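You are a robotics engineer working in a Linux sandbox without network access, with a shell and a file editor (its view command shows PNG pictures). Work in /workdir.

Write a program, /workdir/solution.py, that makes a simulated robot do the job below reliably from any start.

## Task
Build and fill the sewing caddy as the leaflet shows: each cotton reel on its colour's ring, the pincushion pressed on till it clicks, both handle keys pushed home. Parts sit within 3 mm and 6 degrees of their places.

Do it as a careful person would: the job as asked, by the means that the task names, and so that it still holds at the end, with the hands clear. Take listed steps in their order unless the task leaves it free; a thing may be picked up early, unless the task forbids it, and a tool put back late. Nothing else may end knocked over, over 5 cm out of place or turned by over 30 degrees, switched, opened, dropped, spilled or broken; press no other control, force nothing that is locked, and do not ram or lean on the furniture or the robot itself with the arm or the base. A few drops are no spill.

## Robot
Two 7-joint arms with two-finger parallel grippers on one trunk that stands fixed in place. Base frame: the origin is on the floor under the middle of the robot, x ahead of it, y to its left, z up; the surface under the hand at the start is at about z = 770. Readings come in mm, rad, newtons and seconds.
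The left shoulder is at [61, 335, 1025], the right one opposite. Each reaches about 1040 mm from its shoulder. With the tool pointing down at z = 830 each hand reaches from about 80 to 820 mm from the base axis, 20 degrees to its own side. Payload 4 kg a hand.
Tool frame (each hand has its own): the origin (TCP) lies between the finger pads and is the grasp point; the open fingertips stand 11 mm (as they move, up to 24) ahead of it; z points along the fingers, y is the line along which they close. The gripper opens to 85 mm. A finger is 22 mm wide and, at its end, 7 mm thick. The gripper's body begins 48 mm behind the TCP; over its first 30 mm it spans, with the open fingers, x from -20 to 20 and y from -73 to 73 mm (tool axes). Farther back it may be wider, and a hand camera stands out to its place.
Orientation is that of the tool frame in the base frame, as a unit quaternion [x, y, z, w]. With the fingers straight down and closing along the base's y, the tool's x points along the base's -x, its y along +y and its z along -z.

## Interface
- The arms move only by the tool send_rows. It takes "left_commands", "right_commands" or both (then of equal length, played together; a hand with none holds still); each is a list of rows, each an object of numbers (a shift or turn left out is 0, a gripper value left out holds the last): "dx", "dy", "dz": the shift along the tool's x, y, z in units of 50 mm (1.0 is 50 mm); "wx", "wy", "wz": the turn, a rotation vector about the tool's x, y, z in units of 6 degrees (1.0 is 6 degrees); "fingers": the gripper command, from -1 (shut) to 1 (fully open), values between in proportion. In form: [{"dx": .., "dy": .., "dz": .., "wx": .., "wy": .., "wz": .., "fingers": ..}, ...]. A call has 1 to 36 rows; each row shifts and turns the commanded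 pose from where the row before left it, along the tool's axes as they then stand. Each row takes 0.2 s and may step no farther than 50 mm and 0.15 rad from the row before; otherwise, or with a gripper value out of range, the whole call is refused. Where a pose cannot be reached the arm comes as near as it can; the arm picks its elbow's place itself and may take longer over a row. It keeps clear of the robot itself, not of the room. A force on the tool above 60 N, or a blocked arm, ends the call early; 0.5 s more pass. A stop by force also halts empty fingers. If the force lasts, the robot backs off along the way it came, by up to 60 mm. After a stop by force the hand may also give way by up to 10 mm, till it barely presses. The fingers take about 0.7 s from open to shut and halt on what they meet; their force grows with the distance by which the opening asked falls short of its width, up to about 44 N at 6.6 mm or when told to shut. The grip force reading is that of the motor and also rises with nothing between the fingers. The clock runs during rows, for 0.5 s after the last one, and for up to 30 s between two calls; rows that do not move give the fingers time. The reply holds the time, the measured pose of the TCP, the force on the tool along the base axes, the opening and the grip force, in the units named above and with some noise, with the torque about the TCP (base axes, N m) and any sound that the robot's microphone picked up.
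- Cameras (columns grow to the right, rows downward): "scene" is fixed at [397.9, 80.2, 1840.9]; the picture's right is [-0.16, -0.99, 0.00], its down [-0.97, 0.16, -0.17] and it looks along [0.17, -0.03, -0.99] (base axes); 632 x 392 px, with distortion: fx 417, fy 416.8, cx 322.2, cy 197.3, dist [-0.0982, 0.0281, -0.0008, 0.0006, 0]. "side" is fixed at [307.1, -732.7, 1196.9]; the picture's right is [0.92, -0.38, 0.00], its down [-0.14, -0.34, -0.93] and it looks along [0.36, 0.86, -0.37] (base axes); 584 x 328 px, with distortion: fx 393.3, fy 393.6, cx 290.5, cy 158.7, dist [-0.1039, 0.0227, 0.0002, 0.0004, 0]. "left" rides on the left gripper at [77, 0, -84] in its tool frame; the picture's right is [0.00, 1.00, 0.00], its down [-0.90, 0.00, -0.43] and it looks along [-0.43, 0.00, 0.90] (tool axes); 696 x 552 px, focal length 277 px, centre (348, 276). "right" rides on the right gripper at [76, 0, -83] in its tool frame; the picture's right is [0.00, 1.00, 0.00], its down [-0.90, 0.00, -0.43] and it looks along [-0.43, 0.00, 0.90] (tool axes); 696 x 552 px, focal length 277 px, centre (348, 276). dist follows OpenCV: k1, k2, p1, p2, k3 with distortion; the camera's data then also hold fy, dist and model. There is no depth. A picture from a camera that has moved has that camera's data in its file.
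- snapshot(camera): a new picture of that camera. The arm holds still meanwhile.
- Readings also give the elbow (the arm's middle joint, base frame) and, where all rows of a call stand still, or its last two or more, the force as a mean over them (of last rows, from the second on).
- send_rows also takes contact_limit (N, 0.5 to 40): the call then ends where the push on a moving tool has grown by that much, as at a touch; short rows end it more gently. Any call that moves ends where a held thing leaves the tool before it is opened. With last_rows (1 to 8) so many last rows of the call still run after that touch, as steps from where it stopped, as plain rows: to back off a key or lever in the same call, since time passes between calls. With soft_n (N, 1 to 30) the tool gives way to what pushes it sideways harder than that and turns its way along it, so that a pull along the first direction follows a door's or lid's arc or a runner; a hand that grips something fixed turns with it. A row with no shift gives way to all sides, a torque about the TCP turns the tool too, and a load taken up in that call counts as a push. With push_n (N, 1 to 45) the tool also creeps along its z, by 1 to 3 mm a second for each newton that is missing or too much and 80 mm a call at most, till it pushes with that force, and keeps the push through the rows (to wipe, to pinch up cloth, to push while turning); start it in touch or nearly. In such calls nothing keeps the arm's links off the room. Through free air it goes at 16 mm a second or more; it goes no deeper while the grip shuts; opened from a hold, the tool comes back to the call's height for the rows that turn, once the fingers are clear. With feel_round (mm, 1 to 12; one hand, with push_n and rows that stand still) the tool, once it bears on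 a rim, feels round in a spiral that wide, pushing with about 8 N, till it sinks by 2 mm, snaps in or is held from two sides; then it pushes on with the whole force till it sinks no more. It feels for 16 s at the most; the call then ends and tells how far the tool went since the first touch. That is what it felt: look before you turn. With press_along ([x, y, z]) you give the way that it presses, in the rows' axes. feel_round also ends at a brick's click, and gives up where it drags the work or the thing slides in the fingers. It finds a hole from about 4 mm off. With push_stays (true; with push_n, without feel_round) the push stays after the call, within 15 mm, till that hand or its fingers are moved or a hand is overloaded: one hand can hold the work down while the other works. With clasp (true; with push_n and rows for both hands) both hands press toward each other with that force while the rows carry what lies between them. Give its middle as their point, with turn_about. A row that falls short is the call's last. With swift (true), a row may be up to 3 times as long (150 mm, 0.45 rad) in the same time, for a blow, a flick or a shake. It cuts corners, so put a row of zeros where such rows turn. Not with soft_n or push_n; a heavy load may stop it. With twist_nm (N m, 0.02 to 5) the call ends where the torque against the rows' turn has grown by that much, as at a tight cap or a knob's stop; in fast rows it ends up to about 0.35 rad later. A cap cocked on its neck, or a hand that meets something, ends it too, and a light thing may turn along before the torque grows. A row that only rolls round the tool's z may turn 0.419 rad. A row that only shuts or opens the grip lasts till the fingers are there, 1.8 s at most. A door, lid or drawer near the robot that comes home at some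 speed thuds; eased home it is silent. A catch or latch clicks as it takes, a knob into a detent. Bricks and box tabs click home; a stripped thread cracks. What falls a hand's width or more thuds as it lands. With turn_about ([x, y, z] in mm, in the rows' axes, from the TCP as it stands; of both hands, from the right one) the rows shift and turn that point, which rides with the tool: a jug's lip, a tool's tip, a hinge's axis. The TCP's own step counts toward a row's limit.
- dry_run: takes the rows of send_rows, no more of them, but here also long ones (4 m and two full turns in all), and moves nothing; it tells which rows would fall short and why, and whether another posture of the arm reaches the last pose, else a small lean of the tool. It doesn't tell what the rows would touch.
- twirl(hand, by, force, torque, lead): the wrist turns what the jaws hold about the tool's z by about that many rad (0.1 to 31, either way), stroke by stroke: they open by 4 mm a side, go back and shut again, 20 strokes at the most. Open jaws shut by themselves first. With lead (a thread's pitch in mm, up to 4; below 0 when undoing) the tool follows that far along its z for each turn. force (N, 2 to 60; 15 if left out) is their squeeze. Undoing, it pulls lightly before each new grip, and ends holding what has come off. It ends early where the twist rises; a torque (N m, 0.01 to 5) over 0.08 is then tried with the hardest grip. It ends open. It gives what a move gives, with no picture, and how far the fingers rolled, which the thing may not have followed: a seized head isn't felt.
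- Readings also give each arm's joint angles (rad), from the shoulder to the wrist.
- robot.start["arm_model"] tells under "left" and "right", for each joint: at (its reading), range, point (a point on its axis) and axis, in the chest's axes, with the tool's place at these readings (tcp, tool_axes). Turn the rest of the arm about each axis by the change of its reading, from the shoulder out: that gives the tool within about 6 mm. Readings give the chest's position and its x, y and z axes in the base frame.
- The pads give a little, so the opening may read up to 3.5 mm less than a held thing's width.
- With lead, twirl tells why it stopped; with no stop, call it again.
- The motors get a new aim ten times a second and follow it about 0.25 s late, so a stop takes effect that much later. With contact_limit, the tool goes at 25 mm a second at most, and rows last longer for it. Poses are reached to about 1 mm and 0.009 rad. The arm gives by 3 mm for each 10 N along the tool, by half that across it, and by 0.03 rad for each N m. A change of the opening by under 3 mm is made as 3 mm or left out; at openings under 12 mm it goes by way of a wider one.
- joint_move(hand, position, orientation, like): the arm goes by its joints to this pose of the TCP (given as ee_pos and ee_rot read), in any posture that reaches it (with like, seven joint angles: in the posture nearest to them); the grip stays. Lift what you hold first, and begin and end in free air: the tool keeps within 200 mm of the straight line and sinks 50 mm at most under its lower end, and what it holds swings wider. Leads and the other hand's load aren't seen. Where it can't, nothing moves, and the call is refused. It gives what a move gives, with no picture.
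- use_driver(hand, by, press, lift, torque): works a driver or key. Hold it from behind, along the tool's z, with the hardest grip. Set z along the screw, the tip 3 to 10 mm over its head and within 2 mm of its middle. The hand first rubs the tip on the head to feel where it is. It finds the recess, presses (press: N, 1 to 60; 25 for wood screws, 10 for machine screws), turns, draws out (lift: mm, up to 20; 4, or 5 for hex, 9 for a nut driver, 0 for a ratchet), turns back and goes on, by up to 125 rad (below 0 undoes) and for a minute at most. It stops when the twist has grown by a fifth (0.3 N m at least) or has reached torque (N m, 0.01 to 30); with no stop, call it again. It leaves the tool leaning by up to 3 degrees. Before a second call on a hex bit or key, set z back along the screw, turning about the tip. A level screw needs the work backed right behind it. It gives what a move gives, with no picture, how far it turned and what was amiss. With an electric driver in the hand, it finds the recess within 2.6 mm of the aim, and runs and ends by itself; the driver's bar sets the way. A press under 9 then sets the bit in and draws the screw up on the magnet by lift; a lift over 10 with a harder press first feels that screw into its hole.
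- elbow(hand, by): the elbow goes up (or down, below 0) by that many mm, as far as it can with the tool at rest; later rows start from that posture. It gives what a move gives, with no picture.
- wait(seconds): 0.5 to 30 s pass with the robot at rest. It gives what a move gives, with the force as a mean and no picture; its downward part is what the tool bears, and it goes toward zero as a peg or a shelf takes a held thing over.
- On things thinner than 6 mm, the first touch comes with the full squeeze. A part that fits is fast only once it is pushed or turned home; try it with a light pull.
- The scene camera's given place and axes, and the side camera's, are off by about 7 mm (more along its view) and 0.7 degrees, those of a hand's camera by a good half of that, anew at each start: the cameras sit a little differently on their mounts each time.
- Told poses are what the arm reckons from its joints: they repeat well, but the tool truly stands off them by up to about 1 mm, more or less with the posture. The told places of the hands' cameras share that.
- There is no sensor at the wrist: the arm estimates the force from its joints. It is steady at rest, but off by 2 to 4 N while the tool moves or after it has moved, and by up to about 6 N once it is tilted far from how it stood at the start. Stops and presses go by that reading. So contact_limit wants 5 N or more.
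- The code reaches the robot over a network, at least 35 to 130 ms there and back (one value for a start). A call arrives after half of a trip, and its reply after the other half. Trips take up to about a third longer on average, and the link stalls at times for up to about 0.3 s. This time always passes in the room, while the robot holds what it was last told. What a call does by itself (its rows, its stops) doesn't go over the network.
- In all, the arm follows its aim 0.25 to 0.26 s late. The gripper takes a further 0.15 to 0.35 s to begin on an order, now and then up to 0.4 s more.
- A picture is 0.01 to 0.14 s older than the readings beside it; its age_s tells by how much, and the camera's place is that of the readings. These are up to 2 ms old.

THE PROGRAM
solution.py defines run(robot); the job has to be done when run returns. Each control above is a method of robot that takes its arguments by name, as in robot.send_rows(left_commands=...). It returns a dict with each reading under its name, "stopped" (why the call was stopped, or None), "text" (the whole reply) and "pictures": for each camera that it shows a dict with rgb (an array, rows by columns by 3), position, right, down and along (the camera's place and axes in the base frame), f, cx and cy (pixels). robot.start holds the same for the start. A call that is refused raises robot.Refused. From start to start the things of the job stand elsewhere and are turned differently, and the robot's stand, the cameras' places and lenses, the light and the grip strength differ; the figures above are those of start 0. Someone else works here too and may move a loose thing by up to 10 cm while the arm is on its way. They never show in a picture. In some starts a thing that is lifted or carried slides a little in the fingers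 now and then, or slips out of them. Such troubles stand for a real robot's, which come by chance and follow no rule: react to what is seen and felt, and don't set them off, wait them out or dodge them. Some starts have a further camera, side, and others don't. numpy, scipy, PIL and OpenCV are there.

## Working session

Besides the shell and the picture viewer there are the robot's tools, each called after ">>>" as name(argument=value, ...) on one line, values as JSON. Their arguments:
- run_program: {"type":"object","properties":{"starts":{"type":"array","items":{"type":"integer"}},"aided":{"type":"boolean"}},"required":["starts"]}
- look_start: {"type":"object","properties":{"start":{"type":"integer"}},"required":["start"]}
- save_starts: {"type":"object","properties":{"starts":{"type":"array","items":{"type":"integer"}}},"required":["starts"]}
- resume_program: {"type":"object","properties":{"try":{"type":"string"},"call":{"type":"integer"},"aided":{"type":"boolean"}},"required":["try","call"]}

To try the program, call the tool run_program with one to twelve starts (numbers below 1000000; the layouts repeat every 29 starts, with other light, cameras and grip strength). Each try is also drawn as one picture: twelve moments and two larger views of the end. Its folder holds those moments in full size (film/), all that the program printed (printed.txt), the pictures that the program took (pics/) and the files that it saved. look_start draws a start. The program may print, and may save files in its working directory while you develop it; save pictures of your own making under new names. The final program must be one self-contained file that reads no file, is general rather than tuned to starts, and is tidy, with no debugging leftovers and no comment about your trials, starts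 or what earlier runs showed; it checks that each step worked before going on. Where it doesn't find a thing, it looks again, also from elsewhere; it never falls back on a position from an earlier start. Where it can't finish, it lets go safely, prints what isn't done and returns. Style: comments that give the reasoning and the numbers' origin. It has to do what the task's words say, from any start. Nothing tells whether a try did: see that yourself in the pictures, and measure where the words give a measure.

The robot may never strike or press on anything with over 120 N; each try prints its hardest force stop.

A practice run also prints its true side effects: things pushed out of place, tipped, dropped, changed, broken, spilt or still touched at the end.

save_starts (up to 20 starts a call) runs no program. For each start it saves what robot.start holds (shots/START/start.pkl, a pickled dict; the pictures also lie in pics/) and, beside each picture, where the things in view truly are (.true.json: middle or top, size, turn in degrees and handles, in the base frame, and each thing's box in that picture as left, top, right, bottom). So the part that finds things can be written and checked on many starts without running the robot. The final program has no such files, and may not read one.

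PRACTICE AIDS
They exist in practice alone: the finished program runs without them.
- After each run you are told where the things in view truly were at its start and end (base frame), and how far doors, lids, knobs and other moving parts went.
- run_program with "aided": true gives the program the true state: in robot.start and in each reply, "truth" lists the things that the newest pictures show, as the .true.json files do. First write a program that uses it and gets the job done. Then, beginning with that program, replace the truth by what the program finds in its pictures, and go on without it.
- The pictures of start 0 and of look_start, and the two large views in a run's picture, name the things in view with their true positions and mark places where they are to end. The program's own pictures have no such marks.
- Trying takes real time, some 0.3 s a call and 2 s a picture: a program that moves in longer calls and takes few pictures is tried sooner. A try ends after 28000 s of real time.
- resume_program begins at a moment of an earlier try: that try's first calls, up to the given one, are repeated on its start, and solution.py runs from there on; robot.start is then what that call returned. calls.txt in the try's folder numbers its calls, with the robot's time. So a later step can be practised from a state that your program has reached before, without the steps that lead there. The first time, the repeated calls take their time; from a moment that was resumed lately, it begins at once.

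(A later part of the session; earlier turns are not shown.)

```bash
span(G,'    def line_up(','    def proudness(','''    def in_hand(self, arm, part, views):
        """Fits the held part to the holder's and the watcher's views; it may have slid."""
        # Between the pads a part can slide and turn only in their plane.
        pads = arm.pose @ frame(z=fingertip(arm.width) - 8, roll=90)
        fields = [(view, view.edge_field(part.middle(), 0.9, [])) for view in views]
        slid = [pose for some in (fields, fields[1:])
                for pose in search(some, [part], pads, inverse(pads) @ part.pose, (21, 21), 1.5, range(-60, 61, 3), 3)]
        play = (1.5, 1.5, 0.3), (0.25, 0.25, 1.5), inverse(part.pose) @ pads
        held = choose(views, [part], [part.pose], self.things, *play)
        local = part.local
        choose(views, [part], slid + [part.pose], self.things, *play)
        other = choose(views, [part], lengthwise(part), self.things, *play)
        log("  slid?", held, "%.1f" % held.evidence, other, "%.1f" % other.evidence, show(inverse(pads) @ part.pose @ inverse(local) @ inverse(arm.pose) @ pads)) if other.evidence > held.evidence + 0.3 else 0  #dev
        if other.evidence < held.evidence + 1:
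            part.local = local
        return match(views[1:], [part], self.things)

    def line_up(self, arm, part):
        """Measures how the part lies in the fingers and where the base is, in the same pictures."""
        tried = []
        for _ in range(3):
            self.post_watcher(arm.other, part, arm.pose[:3, 1], tried)
            views = [View(arm), View(arm.other)]
            base = self.measure(self.base, views[:1])
            if base.score < 0.35 and base.count > 60:
                self.hunt(self.base, views, [arm.other])
                return
            # The holding hand's camera sets the frame; the other arm's readings may be off from it.
            freedoms = [Freedom([self.base], (3, 3, 1.5), (0.1, 0.1, 1.5)), Freedom(views[1:], 1.5, 0.3)]
            fit(views, [self.base], freedoms, self.things)
            nominal = part.local  #dev
            found = self.in_hand(arm, part, views)
            pads = arm.pose @ frame(z=fingertip(arm.width) - 8, roll=90)  #dev
            log("line_up", part.name, "base", show(self.base.pose), [match([v], [self.base], self.things) for v in views], "held", show(inverse(pads) @ part.pose @ inverse(nominal) @ inverse(arm.pose) @ pads), [match([v], [part], self.things) for v in views])  #dev
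            keep_state(self, views, part)  #dev
            if found.score > 0.42 and found.count >= 10:
                return
            tried.append(views[1])

''')
sub(G,'.evidence < 1.1 * found.evidence + 3:','.evidence < found.evidence + 1:')
sub('z_dev.py','table=job.table','table=TABLE')
sub('z_dev.py','job.table','TABLE')
sub('z_dev.py','''def log_send(arm, rows, options, reply):
''','''def log_send(arm, reply):
    rows, options = arm.noted
''')
sub('z_dev.py',"np.round(arm.joints[3:], 1)","np.round(arm.joints, 1)")
E
cd tmp && python e1.py && cd .. && ./build.sh
cat > t10.py <<'E'
from dev import *
# in-hand search on recorded line-ups: false slides, and made-up slides
import re
class A_: pass
class J(Bench):
    def __init__(s,T): s._T=T
    things=property(lambda s:s._T)
def log(*a): pass
rng=np.random.default_rng(1);stat={}
for s in map(int,sys.argv[2:]):
    D=rundir(13,s)
    for n in sorted(int(f[-7:-4]) for f in glob.glob(D+'/s*.pkl')):
        d=load(f'{D}/s{n:03d}.pkl')
        if len(d['views'])!=2 or not isinstance(d['things'][d['part']][3],str): continue
        V,T,p=getstate(D,n);arm=A_();arm.pose=V[0].tool;arm.width=V[0].width;arm.parent=None;p.put(p.pose,arm);j=J(T)
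        pads=arm.pose@frame(z=fingertip(arm.width)-8,roll=90);true=p.pose.copy();m0=[match([v],[p],T) for v in V]
        out=[]
        for k in range(int(sys.argv[1])):
            off=frame() if k==0 else frame(rng.uniform(-5,5),rng.uniform(-12,12),yaw=rng.uniform(-20,20)*(k>1))
            p.put(pads@off@inverse(pads)@true,arm);m=j.in_hand(arm,p,V);e=inverse(true)@p.pose
            bad=np.linalg.norm(e[:2,3])>1 or abs(e[2,3])>2.5
            st=stat.setdefault((p.name,min(k,2)),[0,0]);st[0]+=1;st[1]+=bad
            if bad: print(s,n,p.name,k,m0,show(off),'->',show(e),m,flush=True)
print(stat)
E
(python t10.py 3 33 34 35 > tmp/a.txt &  python t10.py 3 36 37 44 > tmp/b.txt; wait); cat tmp/a.txt tmp/b.txt
```

```text
1936 solution.py
  slid? 0.58/120 7.7 0.62/129 9.1 (3.08 -5.81 -0.18 | 3.35 -0.52 0.29)
33 11 divider 0 [0.74/34, 0.51/86] (0.00 0.00 0.00 | 0.00 0.00 0.00) -> (0.15 -0.34 6.47 | 0.70 0.23 -3.23) 0.64/84
  slid? 0.28/134 -0.7 0.60/126 8.5 (2.35 -20.44 -0.30 | -0.57 -1.16 -0.26)
33 11 divider 1 [0.74/34, 0.51/86] (0.12 10.81 0.00 | 0.00 0.00 0.00) -> (0.66 0.33 9.02 | 1.00 -0.56 0.74) 0.61/84
  slid? 0.42/126 3.2 0.63/129 9.3 (-0.16 -3.06 -0.41 | 7.36 -0.80 0.37)
33 11 divider 2 [0.74/34, 0.51/86] (4.49 -4.52 0.00 | -3.07 0.00 0.00) -> (0.16 -0.29 6.49 | 0.72 0.21 -3.36) 0.66/84
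  slid? 0.65/128 9.9 0.70/123 11.2 (1.33 -5.31 0.10 | 0.72 0.04 0.09)
33 17 divider 0 [0.93/38, 0.53/90] (0.00 0.00 0.00 | 0.00 0.00 0.00) -> (-0.16 -0.11 5.48 | -0.05 0.08 -0.78) 0.77/83
33 17 divider 1 [0.93/38, 0.53/90] (3.28 -2.18 0.00 | 0.00 0.00 0.00) -> (-0.04 -0.05 5.62 | 0.08 -0.07 -1.55) 0.68/83
  slid? 0.33/146 0.8 0.69/124 10.9 (5.20 -8.08 0.17 | 3.15 0.04 -0.02)
33 17 divider 2 [0.93/38, 0.53/90] (-4.72 6.08 0.00 | 1.53 0.00 0.00) -> (-0.11 -0.11 5.55 | 0.01 0.03 -0.97) 0.74/83
  slid? 0.33/121 0.8 0.67/123 10.3 (0.32 -3.54 0.21 | -3.08 -0.03 -0.03)
  slid? 0.15/124 -4.1 0.67/123 10.3 (-0.19 7.74 0.06 | 3.07 -0.02 -0.07)
  slid? 0.21/45 -1.5 0.83/49 9.3 (0.06 6.82 -0.08 | 0.68 -0.01 -0.02)
  slid? 0.42/44 2.0 0.84/49 9.4 (0.85 1.30 0.11 | -17.82 0.01 0.00)
  slid? 0.12/106 -4.6 0.56/105 6.6 (-4.85 -5.82 -0.06 | -0.38 -0.06 -0.17)
  slid? 0.17/47 -2.2 0.55/105 6.4 (3.19 9.39 -0.04 | -18.58 -0.08 -0.11)
  slid? 0.55/30 3.4 0.94/33 9.1 (-4.57 20.88 -0.04 | 0.26 -0.01 -0.01)
33 41 pin 1 [0.00/0, 0.93/32] (0.16 -9.22 0.00 | 0.00 0.00 0.00) -> (-0.03 -0.06 -12.43 | 0.00 0.07 -0.02) 0.94/33
  slid? 0.11/33 -2.7 0.94/32 9.1 (-1.68 -5.79 -0.05 | -16.73 -0.02 -0.02)
33 41 pin 2 [0.00/0, 0.93/32] (2.77 2.71 0.00 | 16.69 0.00 0.00) -> (-0.02 -0.09 4.36 | -0.00 0.02 -0.02) 0.94/32
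  slid? 0.84/37 8.1 0.95/32 9.1 (3.68 -7.85 -0.04 | 0.01 -0.00 0.00)
  slid? 0.52/38 3.3 0.94/30 8.8 (10.83 -11.45 -0.04 | 0.40 -0.01 -0.02)
33 43 pin 1 [0.00/0, 0.83/37] (-4.60 0.69 0.00 | 0.00 0.00 0.00) -> (-0.05 -0.08 12.40 | 0.00 0.05 -0.03) 0.94/30
  slid? 0.11/39 -3.0 0.94/33 9.2 (7.27 -11.39 -0.03 | -14.45 -0.03 -0.04)
33 43 pin 2 [0.00/0, 0.83/37] (-4.38 3.39 0.00 | 14.11 0.00 0.00) -> (-0.05 -0.11 8.02 | 0.00 0.05 -0.05) 0.94/33
  slid? 0.90/24 7.3 0.92/26 7.9 (-0.81 2.05 0.05 | -0.08 -0.01 -0.02)
  slid? 0.90/21 6.9 0.91/28 8.0 (-3.93 10.67 0.07 | -0.10 -0.01 -0.02)
33 49 pin 1 [0.00/0, 0.90/24] (0.93 -5.76 0.00 | 0.00 0.00 0.00) -> (0.11 0.05 -5.65 | -0.00 -0.12 -0.02) 0.91/28
  slid? 0.20/23 -1.2 0.93/26 8.0 (-0.86 2.04 0.07 | -8.85 -0.01 -0.02)
  slid? 0.71/44 6.8 0.86/35 8.3 (1.38 -7.84 0.01 | 0.01 -0.00 -0.02)
  slid? 0.24/22 -0.7 0.87/35 8.5 (-1.69 7.43 0.15 | -14.11 0.02 0.03)
  slid? 0.74/34 6.5 0.75/36 6.8 (-0.32 1.44 0.07 | -0.09 0.01 0.04)
  slid? 0.52/18 2.4 0.81/28 6.8 (5.63 4.90 0.07 | 0.31 0.01 0.03)
33 61 pin 1 [0.53/10, 0.82/24] (-3.09 -10.04 0.00 | 0.00 0.00 0.00) -> (-0.12 0.14 5.56 | -0.01 0.23 0.03) 0.85/20
  slid? 0.54/50 4.3 0.75/36 6.8 (-3.72 -7.38 0.27 | 1.24 0.01 0.13)
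  slid? 0.52/18 2.3 0.87/25 7.1 (4.22 9.43 -0.03 | -0.51 -0.00 -0.00)
33 67 pin 1 [0.55/4, 0.87/24] (-2.26 -11.83 0.00 | 0.00 0.00 0.00) -> (-0.02 -0.00 2.93 | 0.00 0.07 0.00) 0.88/23
  slid? 0.28/50 -0.3 0.83/27 6.9 (-1.74 -7.68 0.13 | 6.37 -0.00 0.02)
  slid? 0.54/92 5.8 0.79/85 11.2 (2.90 -4.19 -0.22 | 0.47 -0.01 -0.02)
  slid? 0.37/83 1.7 0.80/85 11.4 (-3.60 6.36 0.00 | 0.16 0.01 0.03)
  slid? 0.26/131 -1.1 0.82/138 15.3 (-3.41 1.27 -0.24 | -1.66 -0.14 -0.37)
  slid? 0.32/99 0.6 0.82/138 15.3 (4.55 -4.68 -0.03 | -15.43 -0.07 -0.10)
  slid? 0.28/146 -0.5 0.84/147 16.5 (-2.38 -10.67 0.29 | -1.86 -0.04 -0.04)
  slid? 0.31/149 0.2 0.84/147 16.5 (3.64 -5.44 0.03 | 10.88 -0.02 -0.31)
  slid? 0.38/132 2.3 0.78/139 14.1 (-1.65 8.90 -0.03 | 0.29 -0.04 -0.25)
  slid? 0.34/136 1.2 0.77/139 14.0 (3.40 2.75 0.21 | 7.48 -0.01 -0.31)
  slid? 0.47/141 5.2 0.80/147 15.3 (-1.66 5.97 0.03 | -1.08 -0.03 -0.13)
  slid? 0.30/137 -0.0 0.80/147 15.2 (2.53 7.11 0.36 | 5.39 0.03 -0.06)
  slid? 0.45/148 4.4 0.79/148 15.0 (1.52 -5.73 0.06 | 1.59 -0.02 -0.11)
  slid? 0.39/248 3.7 0.71/243 16.1 (-3.63 -1.48 0.16 | -0.97 -0.11 0.27)
  slid? 0.21/251 -3.7 0.71/244 16.0 (2.39 -0.60 -0.22 | 11.32 -0.06 -0.21)
  slid? 0.55/223 9.2 0.71/243 15.9 (-3.25 6.62 -0.19 | 0.16 0.15 0.50)
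  slid? 0.38/231 2.9 0.71/242 16.0 (5.82 3.30 -0.24 | -10.37 -0.04 -0.26)
  slid? 0.45/235 5.7 0.75/194 15.8 (-2.46 7.21 -0.02 | 0.67 0.12 0.12)
  slid? 0.67/186 12.6 0.75/194 15.8 (1.45 -2.67 -0.15 | 0.07 -0.04 -0.11)
  slid? 0.66/251 14.1 0.67/249 14.4 (0.02 -0.01 0.04 | -0.01 0.30 -0.12)
  slid? 0.37/244 2.9 0.66/250 14.4 (-1.64 -7.74 0.07 | -0.55 0.22 -0.10)
  slid? 0.30/220 -0.1 0.66/250 14.2 (2.33 0.56 0.03 | 5.66 0.25 -0.20)
  slid? 0.54/250 9.3 0.55/249 9.8 (-0.09 2.13 -0.28 | 0.35 -0.08 0.09)
  slid? 0.39/208 3.2 0.55/249 9.8 (4.02 9.07 -0.50 | 1.98 0.10 0.53)
  slid? 0.33/211 1.0 0.55/248 9.8 (1.88 5.89 -0.32 | -0.96 0.05 0.31)
  slid? 0.65/240 13.4 0.67/238 14.3 (-0.10 -1.10 -0.02 | -0.26 0.18 -0.11)
  slid? 0.29/272 -0.4 0.67/240 14.2 (-4.06 -7.82 0.01 | -0.87 0.15 -1.03)
  slid? 0.21/236 -3.4 0.67/238 14.3 (-3.14 -3.17 -0.02 | -16.97 0.29 -0.16)
  slid? 0.23/237 -2.6 0.58/266 11.6 (-1.14 4.43 0.11 | 14.99 -0.11 0.52)
  slid? 0.48/138 5.3 0.66/136 10.4 (1.08 -3.73 -0.00 | 2.93 0.06 0.03)
  slid? 0.34/167 1.2 0.66/136 10.6 (-0.21 -1.59 0.03 | 13.07 -0.06 -0.03)
  slid? 0.47/139 5.0 0.67/137 10.9 (-2.15 0.22 0.07 | 0.79 0.12 0.07)
  slid? 0.35/149 1.4 0.67/137 10.9 (-1.81 7.51 0.24 | -6.49 0.25 -0.10)
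  slid? 0.24/132 -1.7 0.63/146 9.9 (2.87 2.05 0.19 | 0.24 -0.04 -0.34)
  slid? 0.33/110 0.9 0.63/146 9.8 (-2.89 2.33 -0.00 | -16.35 -0.16 -0.34)
  slid? 0.33/57 0.7 0.78/54 8.9 (-0.31 -3.66 0.46 | -1.38 -0.06 -0.18)
  slid? 0.52/33 3.1 0.79/54 9.0 (2.42 0.37 -0.09 | -19.86 -0.10 -0.17)
  slid? 0.31/107 0.3 0.53/109 6.0 (3.43 -10.40 0.08 | 2.22 -0.04 -0.16)
  slid? 0.49/109 4.8 0.53/109 6.1 (0.88 -2.07 -0.08 | 1.78 -0.03 -0.15)
  slid? 0.21/50 -1.5 0.37/26 0.9 (-12.42 34.56 0.04 | 18.12 0.00 0.01)
34 55 pin 2 [0.98/2, 0.80/24] (-0.06 11.32 0.00 | -8.58 0.00 0.00) -> (-14.33 -0.03 -46.76 | -0.01 10.13 -0.00) 0.37/26
  slid? 0.70/26 5.1 0.72/31 5.8 (-1.51 5.23 0.05 | -0.14 0.02 0.07)
  slid? 0.61/22 3.7 0.72/31 5.8 (-3.81 5.34 0.09 | -2.51 0.02 0.07)
34 61 pin 1 [0.83/2, 0.69/24] (2.48 -1.37 0.00 | 0.00 0.00 0.00) -> (0.15 0.19 -4.15 | 0.00 -0.15 0.10) 0.70/26
  slid? 0.58/28 3.7 0.68/35 5.6 (-8.74 17.81 0.05 | 7.59 0.00 0.05)
34 61 pin 2 [0.83/2, 0.69/24] (4.05 -11.60 0.00 | -7.86 0.00 0.00) -> (0.05 0.21 -7.49 | 0.00 0.02 0.11) 0.66/28
  slid? 0.44/23 1.7 0.85/26 7.1 (-7.09 8.81 0.07 | -1.02 0.01 0.02)
34 67 pin 1 [0.00/0, 0.87/24] (4.99 -5.71 0.00 | 0.00 0.00 0.00) -> (0.06 0.09 -3.62 | 0.00 -0.04 0.03) 0.85/26
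  slid? 0.70/28 5.3 0.89/24 7.2 (1.23 -6.02 0.10 | -1.18 0.01 0.03)
  slid? 0.71/24 5.1 0.70/30 5.5 (-3.20 9.12 -0.03 | 0.24 -0.00 -0.01)
34 73 pin 1 [0.00/0, 0.71/24] (-1.37 6.26 0.00 | 0.00 0.00 0.00) -> (-0.17 -0.01 -6.34 | 0.00 0.30 -0.01) 0.72/28
  slid? 0.63/22 3.9 0.75/26 5.7 (-0.89 4.70 -0.02 | 0.99 0.00 0.00)
  slid? 0.60/38 4.6 0.75/32 6.4 (1.56 13.52 0.18 | -0.17 0.06 0.12)
34 79 pin 1 [0.00/0, 0.75/32] (-3.72 -6.66 0.00 | 0.00 0.00 0.00) -> (0.06 -0.00 -7.20 | -0.00 -0.09 -0.00) 0.75/32
  slid? 0.61/31 4.3 0.76/31 6.5 (-3.86 6.50 0.01 | -2.77 -0.00 -0.00)
34 79 pin 2 [0.00/0, 0.75/32] (-1.12 7.00 0.00 | 4.21 0.00 0.00) -> (0.08 -0.01 -14.28 | 0.00 -0.09 -0.01) 0.76/31
  slid? 0.60/34 4.3 0.73/28 5.6 (3.67 -10.62 -0.02 | -0.02 -0.01 -0.01)
34 81 pin 0 [0.00/0, 0.59/34] (0.00 0.00 0.00 | 0.00 0.00 0.00) -> (0.00 -0.07 11.24 | 0.00 -0.03 -0.02) 0.73/28
  slid? 0.39/37 1.3 0.74/24 5.4 (3.46 -23.50 0.00 | 0.59 -0.00 0.01)
34 81 pin 1 [0.00/0, 0.59/34] (3.61 5.58 0.00 | 0.00 0.00 0.00) -> (-0.03 -0.01 19.26 | 0.00 0.01 -0.00) 0.74/24
  slid? 0.23/60 -1.3 0.73/26 5.5 (7.99 -20.84 -0.19 | 8.95 -0.03 -0.14)
34 81 pin 2 [0.00/0, 0.59/34] (-2.12 6.79 0.00 | -9.95 0.00 0.00) -> (0.02 -0.01 15.27 | 0.00 -0.08 -0.00) 0.73/26
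  slid? 0.22/137 -2.5 0.72/133 12.1 (2.73 -7.38 -0.42 | -0.54 -0.03 -0.09)
  slid? 0.46/138 4.7 0.72/133 12.0 (-2.23 -0.29 0.00 | -4.19 0.02 0.10)
  slid? 0.15/124 -4.3 0.78/138 14.1 (4.44 8.01 0.21 | -2.52 0.11 0.27)
  slid? 0.23/94 -1.8 0.78/138 14.1 (2.65 8.44 -0.03 | -20.21 0.17 0.26)
  slid? 0.38/110 2.2 0.81/113 13.6 (2.01 -0.17 -0.03 | -0.80 -0.03 -0.07)
  slid? 0.19/135 -3.1 0.81/113 13.6 (-3.95 4.77 0.56 | 13.76 0.01 0.17)
  slid? 0.24/135 -1.8 0.74/139 13.0 (4.00 6.91 -0.19 | 1.05 -0.01 0.04)
  slid? 0.23/109 -1.8 0.73/139 12.7 (0.19 0.51 -0.22 | -16.29 0.04 0.10)
  slid? 0.17/128 -3.6 0.80/123 13.9 (-4.84 -7.88 -0.26 | -1.42 0.03 0.00)
  slid? 0.20/159 -3.3 0.80/123 13.9 (0.41 -11.27 -0.18 | 20.42 0.01 0.01)
  slid? 0.34/190 1.3 0.68/208 13.7 (2.12 2.02 0.29 | 0.11 0.13 0.37)
  slid? 0.16/236 -5.2 0.68/208 13.8 (-2.50 6.22 0.20 | 9.05 0.05 0.41)
  slid? 0.31/176 0.4 0.76/182 15.4 (-1.26 11.81 0.13 | -0.02 0.06 0.12)
  slid? 0.20/207 -3.7 0.76/182 15.4 (-0.61 -4.75 0.12 | 18.71 -0.12 0.71)
  slid? 0.45/219 5.7 0.67/216 13.7 (0.38 -2.05 0.03 | -0.75 -0.24 -0.55)
  slid? 0.18/210 -4.2 0.67/216 13.6 (-2.66 10.92 -0.05 | 17.23 -0.01 -0.46)
  slid? 0.62/107 8.4 0.68/105 9.7 (-1.18 -0.73 0.05 | 1.28 0.19 0.05)
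34 135 key 0 [0.61/64, 0.67/43] (0.00 0.00 0.00 | 0.00 0.00 0.00) -> (-1.52 0.10 0.31 | -0.30 0.69 0.11) 0.83/41
34 135 key 1 [0.61/64, 0.67/43] (-2.84 -2.05 0.00 | 0.00 0.00 0.00) -> (-1.56 0.01 0.48 | -0.07 1.17 0.04) 0.83/41
  slid? 0.32/145 0.7 0.68/105 9.7 (-5.09 1.75 0.43 | 19.89 -0.13 0.05)
34 135 key 2 [0.61/64, 0.67/43] (3.85 -4.40 0.00 | -19.14 0.00 0.00) -> (-1.49 0.02 0.78 | -0.11 2.14 0.07) 0.83/41
  slid? 0.63/110 8.5 0.64/112 8.9 (-0.06 0.19 -0.01 | -1.45 0.03 0.05)
  slid? 0.41/122 3.1 0.65/88 8.2 (-7.64 5.79 0.35 | 24.61 -0.19 0.03)
34 143 key 1 [0.63/64, 0.70/46] (3.26 -10.52 0.00 | 0.00 0.00 0.00) -> (-4.68 0.17 1.65 | 0.11 27.97 0.13) 0.65/24
  slid? 0.41/130 3.0 0.66/108 9.4 (-3.63 -7.46 -0.04 | 6.60 0.04 0.06)
  slid? 0.78/133 14.0 0.80/133 14.3 (-0.03 0.02 -0.06 | -0.09 -0.03 0.23)
  slid? 0.38/138 2.3 0.79/133 14.2 (6.38 1.25 -0.02 | 0.09 0.03 0.10)
  slid? 0.31/144 0.3 0.80/133 14.3 (-3.69 -0.00 -0.02 | 16.10 0.03 0.44)
  slid? 0.49/125 5.2 0.76/121 12.6 (-5.51 -0.71 0.05 | 0.36 0.17 0.17)
  slid? 0.45/133 4.3 0.76/121 12.7 (4.02 0.77 0.03 | 15.55 -0.04 0.38)
  slid? 0.32/134 0.7 0.64/135 9.9 (-1.75 -1.14 -0.02 | -2.41 -0.01 -0.02)
  slid? 0.22/105 -2.0 0.65/135 10.1 (-3.58 -5.73 0.34 | -16.03 -0.02 0.02)
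  slid? 0.28/57 -0.3 0.78/49 8.3 (0.07 -6.37 -0.02 | -1.20 0.04 0.10)
  slid? 0.36/32 0.9 0.78/49 8.3 (8.50 8.76 -0.23 | -18.39 0.02 0.10)
  slid? 0.15/95 -3.8 0.59/109 7.7 (-0.07 -9.60 0.10 | -1.54 0.01 0.06)
  slid? 0.19/108 -2.9 0.59/109 7.6 (-3.87 11.85 0.71 | 8.13 -0.01 0.18)
  slid? 0.84/27 7.0 0.87/30 7.8 (1.14 -2.78 0.42 | 0.11 0.05 0.11)
  slid? 0.34/23 0.4 0.87/26 7.2 (-2.03 5.48 -0.03 | -4.84 -0.01 -0.02)
35 41 pin 2 [0.00/0, 0.87/24] (-0.01 -1.81 0.00 | 3.03 0.00 0.00) -> (0.07 -0.04 -4.16 | 0.00 -0.14 -0.02) 0.87/26
  slid? 0.55/36 3.7 0.79/42 8.0 (-4.72 4.91 0.36 | -0.24 -0.03 -0.05)
35 47 pin 1 [0.68/13, 0.87/24] (4.67 -1.01 0.00 | 0.00 0.00 0.00) -> (0.10 0.06 -3.79 | 0.01 -0.01 -0.14) 0.85/26
  slid? 0.59/31 4.0 0.80/41 8.1 (5.44 5.92 0.30 | -0.35 0.03 0.03)
35 47 pin 2 [0.68/13, 0.87/24] (-4.44 -2.75 0.00 | 2.42 0.00 0.00) -> (0.04 0.13 -2.98 | -0.02 0.13 -0.10) 0.86/26
  slid? 0.82/30 7.1 0.84/41 8.6 (-2.18 8.71 0.26 | -0.17 0.02 0.03)
35 53 pin 1 [0.55/12, 0.96/23] (1.20 -6.00 0.00 | 0.00 0.00 0.00) -> (0.29 0.35 -2.87 | -0.01 -0.18 0.03) 0.94/25
  slid? 0.49/30 2.6 0.84/41 8.6 (-4.39 -0.13 0.14 | -4.44 0.01 0.04)
35 53 pin 2 [0.55/12, 0.96/23] (4.47 3.57 0.00 | 3.40 0.00 0.00) -> (0.31 0.41 -2.95 | 0.01 -0.16 0.08) 0.94/25
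  slid? 0.58/23 3.4 0.76/35 6.8 (5.73 11.21 0.23 | -0.70 0.06 0.09)
  slid? 0.35/56 0.9 0.78/31 6.7 (9.93 -13.90 -0.19 | 17.91 -0.01 -0.07)
35 59 pin 2 [0.69/10, 0.78/23] (-3.62 11.61 0.00 | -19.89 0.00 0.00) -> (0.32 0.27 4.70 | -0.01 -0.25 0.09) 0.80/21
  slid? 0.64/25 4.3 0.77/42 7.7 (2.23 14.08 0.33 | -0.05 0.08 0.21)
35 65 pin 1 [0.67/12, 0.80/25] (-1.34 -10.60 0.00 | 0.00 0.00 0.00) -> (-0.04 0.24 -3.14 | -0.01 0.09 0.10) 0.78/27
  slid? 0.46/33 2.4 0.77/42 7.7 (1.73 15.85 0.03 | 14.77 -0.00 0.21)
35 65 pin 2 [0.67/12, 0.80/25] (-4.53 -10.36 0.00 | -16.80 0.00 0.00) -> (0.01 0.31 -4.35 | -0.01 0.02 0.19) 0.78/27
  slid? 0.57/133 7.8 0.76/133 13.4 (1.76 -2.74 0.44 | 0.47 -0.05 -0.16)
  slid? 0.28/102 -0.5 0.76/133 13.4 (3.42 2.91 0.28 | -12.91 -0.04 -0.09)
  slid? 0.33/153 0.9 0.83/158 16.8 (-2.32 8.86 0.16 | -0.39 -0.12 -0.41)
  slid? 0.40/156 3.0 0.83/158 16.8 (-2.64 6.90 0.02 | -3.00 -0.06 -0.16)
  slid? 0.26/123 -1.2 0.79/134 14.0 (1.01 6.95 0.30 | 3.15 -0.03 -0.26)
  slid? 0.42/146 3.7 0.75/145 13.6 (1.46 -3.88 0.11 | -0.61 -0.04 -0.25)
  slid? 0.27/155 -1.0 0.75/145 13.7 (-3.68 -1.33 0.30 | 8.54 -0.01 0.05)
  slid? 0.57/159 8.6 0.80/157 15.6 (1.71 -0.85 0.49 | 1.15 0.01 -0.11)
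  slid? 0.22/159 -2.4 0.80/157 15.6 (-0.97 -0.30 -0.36 | 19.40 0.04 -0.15)
  slid? 0.49/200 6.8 0.67/217 13.6 (-2.88 10.98 -0.14 | 0.13 -0.10 -0.25)
  slid? 0.23/174 -2.1 0.67/217 13.6 (-1.80 -15.87 -0.44 | -4.99 0.25 0.49)
  slid? 0.33/187 1.0 0.74/181 14.7 (4.59 2.03 -0.13 | -0.26 -0.07 0.19)
  slid? 0.28/166 -0.7 0.73/182 14.5 (-0.21 2.34 -0.15 | -6.65 0.22 0.76)
  slid? 0.62/301 14.0 0.63/300 14.4 (-0.60 -0.20 -0.11 | 0.00 0.00 -0.01)
35 113 handle bar 1 [0.70/64, 0.60/238] (-2.96 -3.52 0.00 | 0.00 0.00 0.00) -> (-1.42 -0.17 0.23 | -0.02 -0.05 0.02) 0.61/239
  slid? 0.14/300 -7.1 0.63/300 14.2 (1.32 8.23 -0.17 | -18.73 0.18 -0.01)
  slid? 0.34/133 1.2 0.73/95 10.4 (-3.93 -5.02 -0.07 | -2.70 -0.04 -0.02)
  slid? 0.24/115 -1.5 0.75/96 11.0 (-7.29 -5.64 0.12 | -18.57 -0.16 0.12)
  slid? 0.71/93 9.8 0.79/95 12.0 (1.30 0.19 -0.00 | -0.88 -0.05 0.03)
  slid? 0.30/113 0.0 0.79/95 12.0 (-3.97 5.87 -0.43 | 15.84 -0.06 0.13)
{('divider', 0): [6, np.int64(2)], ('divider', 1): [6, np.int64(2)], ('divider', 2): [6, np.int64(2)], ('ribbon spool', 0): [3, np.int64(0)], ('ribbon spool', 1): [3, np.int64(0)], ('ribbon spool', 2): [3, np.int64(0)], ('thimble', 0): [3, np.int64(0)], ('thimble', 1): [3, np.int64(0)], ('thimble', 2): [3, np.int64(0)], ('pincushion', 0): [3, np.int64(0)], ('pincushion', 1): [3, np.int64(0)], ('pincushion', 2): [3, np.int64(0)], ('pin', 0): [17, np.int64(1)], ('pin', 1): [17, np.int64(13)], ('pin', 2): [17, np.int64(11)], ('reel', 0): [16, np.int64(0)], ('reel', 1): [16, np.int64(0)], ('reel', 2): [16, np.int64(0)], ('upright', 0): [11, np.int64(0)], ('upright', 1): [11, np.int64(0)], ('upright', 2): [11, np.int64(0)], ('handle bar', 0): [2, np.int64(0)], ('handle bar', 1): [2, np.int64(1)], ('handle bar', 2): [2, np.int64(0)], ('key', 0): [4, np.int64(1)],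 ('key', 1): [4, np.int64(2)], ('key', 2): [4, np.int64(1)]}
  slid? 0.24/176 -1.9 0.85/146 16.6 (0.33 -10.84 -0.04 | -2.77 -0.10 -0.10)
  slid? 0.63/146 10.0 0.92/128 17.4 (-13.22 5.55 2.93 | 27.97 0.03 -0.04)
< truncated lines 178-179 >
...4/141 10.0 (-2.80 0.33 0.03 | 0.42 0.22 -0.06)
  slid? 0.36/131 1.6 0.65/129 10.1 (4.21 -4.51 -0.13 | 0.44 -0.01 0.22)
  slid? 0.27/118 -0.8 0.68/110 10.1 (2.62 -5.49 -0.05 | 1.08 -0.08 -0.18)
  slid? 0.12/114 -4.8 0.68/116 10.1 (-1.38 8.99 0.21 | 3.54 0.07 0.12)
  slid? 0.32/30 0.2 0.53/30 3.1 (-6.29 9.40 -0.26 | 25.56 0.01 0.07)
36 32 thimble 1 [0.79/30, 0.70/16] (-2.97 -5.70 0.00 | 0.00 0.00 0.00) -> (-12.08 -0.25 -3.68 | -0.00 25.34 0.05) 0.00/0
  slid? 0.41/29 1.5 0.76/46 7.8 (2.48 -0.15 0.11 | -18.12 0.01 0.01)
  slid? 0.11/108 -5.0 0.45/86 3.4 (-0.07 -14.27 0.14 | 6.40 0.01 0.03)
36 38 pincushion 1 [0.53/68, 0.24/40] (4.62 5.39 0.00 | 0.00 0.00 0.00) -> (-0.92 0.24 9.21 | 0.03 5.11 0.04) 0.44/37
  slid? 0.13/41 -2.7 0.47/72 3.7 (8.36 3.46 0.74 | -7.91 0.02 -0.09)
36 38 pincushion 2 [0.53/68, 0.24/40] (-2.23 -8.14 0.00 | 18.80 0.00 0.00) -> (-3.61 0.47 6.05 | -0.01 10.65 -0.08) 0.36/34
  slid? 0.77/23 5.6 0.78/25 6.0 (-1.24 2.73 -0.03 | 0.04 -0.01 -0.01)
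  slid? 0.42/21 1.4 0.73/27 5.6 (-1.24 16.77 -0.01 | -0.14 -0.01 -0.01)
36 46 pin 1 [0.00/0, 0.77/23] (0.16 -9.22 0.00 | 0.00 0.00 0.00) -> (0.01 -0.04 -7.14 | 0.00 0.02 -0.01) 0.73/27
  slid? 0.09/25 -2.6 0.71/31 5.6 (-8.63 10.98 -0.03 | -15.52 -0.01 -0.02)
36 46 pin 2 [0.00/0, 0.77/23] (2.77 2.71 0.00 | 16.69 0.00 0.00) -> (-0.08 -0.05 -13.78 | -0.00 0.13 -0.01) 0.71/31
  slid? 0.49/25 2.3 0.84/26 6.9 (4.89 3.64 -0.49 | -0.14 -0.14 -0.27)
36 52 pin 1 [0.00/0, 0.90/23] (-4.60 0.69 0.00 | 0.00 0.00 0.00) -> (-0.04 -0.03 -4.00 | 0.00 0.11 -0.01) 0.84/26
  slid? 0.14/26 -2.1 0.83/27 6.9 (-0.12 1.09 -0.04 | -15.00 -0.01 -0.00)
36 52 pin 2 [0.00/0, 0.90/23] (-4.38 3.39 0.00 | 14.11 0.00 0.00) -> (-0.07 -0.04 -6.33 | 0.00 0.10 -0.01) 0.83/27
  slid? 0.74/23 5.3 0.76/33 6.6 (-2.31 8.88 0.07 | 0.16 0.01 0.05)
36 58 pin 1 [0.62/6, 0.81/24] (0.93 -5.76 0.00 | 0.00 0.00 0.00) -> (-0.04 0.18 -3.37 | -0.00 0.10 0.08) 0.78/26
  slid? 0.14/23 -1.9 0.75/32 6.4 (-1.27 4.25 0.14 | -10.00 0.05 0.09)
36 58 pin 2 [0.62/6, 0.81/24] (0.09 0.26 0.00 | 10.12 0.00 0.00) -> (-0.01 0.25 -4.63 | -0.00 0.10 0.10) 0.77/26
  slid? 0.76/27 6.0 0.74/45 7.4 (-5.37 20.31 0.26 | -0.19 0.04 0.13)
36 64 pin 0 [0.38/9, 0.92/20] (0.00 0.00 0.00 | 0.00 0.00 0.00) -> (0.47 0.62 -21.02 | -0.01 -0.26 0.21) 0.79/30
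  slid? 0.72/35 6.3 0.77/43 7.7 (-2.30 8.71 0.14 | -0.05 0.02 0.05)
36 64 pin 1 [0.38/9, 0.92/20] (-3.52 7.67 0.00 | 0.00 0.00 0.00) -> (0.52 0.80 -17.31 | -0.01 -0.27 0.29) 0.79/30
  slid? 0.17/16 -1.3 0.38/26 1.0 (2.95 -7.60 -0.27 | -25.23 -0.05 -0.08)
36 64 pin 2 [0.38/9, 0.92/20] (2.87 -7.40 0.00 | 12.09 0.00 0.00) -> (13.54 -0.38 17.10 | 0.00 -11.61 -0.09) 0.31/13
  slid? 0.72/37 6.4 0.68/54 7.0 (-2.56 14.78 0.15 | 0.05 0.01 0.07)
  slid? 0.40/23 1.1 0.69/55 7.2 (0.82 29.95 0.08 | 1.02 0.01 0.05)
36 70 pin 1 [0.58/10, 0.77/27] (-3.09 -10.04 0.00 | 0.00 0.00 0.00) -> (-0.05 0.27 -19.93 | -0.01 0.08 0.11) 0.65/36
  slid? 0.48/56 3.4 0.68/56 7.2 (-7.08 7.16 0.12 | 0.75 0.01 0.08)
36 70 pin 2 [0.58/10, 0.77/27] (3.61 9.04 0.00 | -1.12 0.00 0.00) -> (0.03 0.35 -16.62 | 0.01 0.01 0.14) 0.66/36
  slid? 0.74/113 11.7 0.76/113 12.2 (0.04 -0.05 0.08 | -0.10 0.11 0.23)
  slid? 0.16/107 -3.7 0.76/113 12.1 (3.79 11.98 0.27 | -1.95 0.14 0.20)
  slid? 0.29/140 -0.4 0.76/113 12.1 (0.77 -8.64 0.82 | 9.03 0.10 0.48)
  slid? 0.81/136 14.8 0.82/136 15.2 (0.03 -0.05 -0.02 | 0.01 0.01 0.05)
  slid? 0.78/136 14.0 0.82/136 15.2 (0.20 -0.28 -0.03 | 0.09 0.03 0.09)
  slid? 0.36/138 1.8 0.81/136 14.9 (-3.36 6.49 -0.09 | -0.59 0.04 0.12)
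  slid? 0.27/132 -1.0 0.78/128 13.5 (-3.68 2.30 -0.04 | -0.24 0.14 0.35)
  slid? 0.23/95 -1.6 0.78/128 13.4 (4.34 -4.77 -0.05 | -18.27 0.12 0.15)
  slid? 0.22/156 -2.5 0.75/151 13.7 (-3.67 -8.53 -0.33 | 0.59 0.01 -0.02)
  slid? 0.25/154 -1.4 0.75/151 13.9 (3.75 -5.18 -0.08 | 9.21 -0.00 -0.14)
  slid? 0.31/154 0.4 0.72/159 13.3 (-2.94 10.20 -0.19 | -1.07 0.00 -0.00)
  slid? 0.36/156 1.7 0.73/159 13.4 (1.74 3.16 -0.04 | 6.25 -0.01 -0.13)
  slid? 0.43/203 4.6 0.70/195 14.1 (-4.53 8.85 0.39 | 0.69 0.15 -0.10)
  slid? 0.26/208 -1.6 0.70/195 14.1 (3.73 5.47 -0.06 | 3.71 -0.15 -0.08)
  slid? 0.62/161 10.2 0.69/162 12.4 (0.69 -0.77 0.07 | 0.20 0.04 0.21)
  slid? 0.29/170 -0.4 0.69/163 12.4 (-1.68 -5.24 0.20 | 3.85 0.01 0.06)
  slid? 0.49/227 7.3 0.51/226 7.8 (0.16 -0.02 -0.00 | 0.01 -0.07 -0.47)
  slid? 0.44/223 5.1 0.50/225 7.5 (-1.43 -0.43 0.03 | -0.14 -0.03 -0.32)
  slid? 0.14/174 -5.4 0.49/227 7.3 (1.28 -0.53 -0.40 | 11.49 -0.12 -0.44)
  slid? 0.36/118 1.5 0.65/115 9.5 (-4.23 4.78 0.10 | 0.14 -0.06 0.06)
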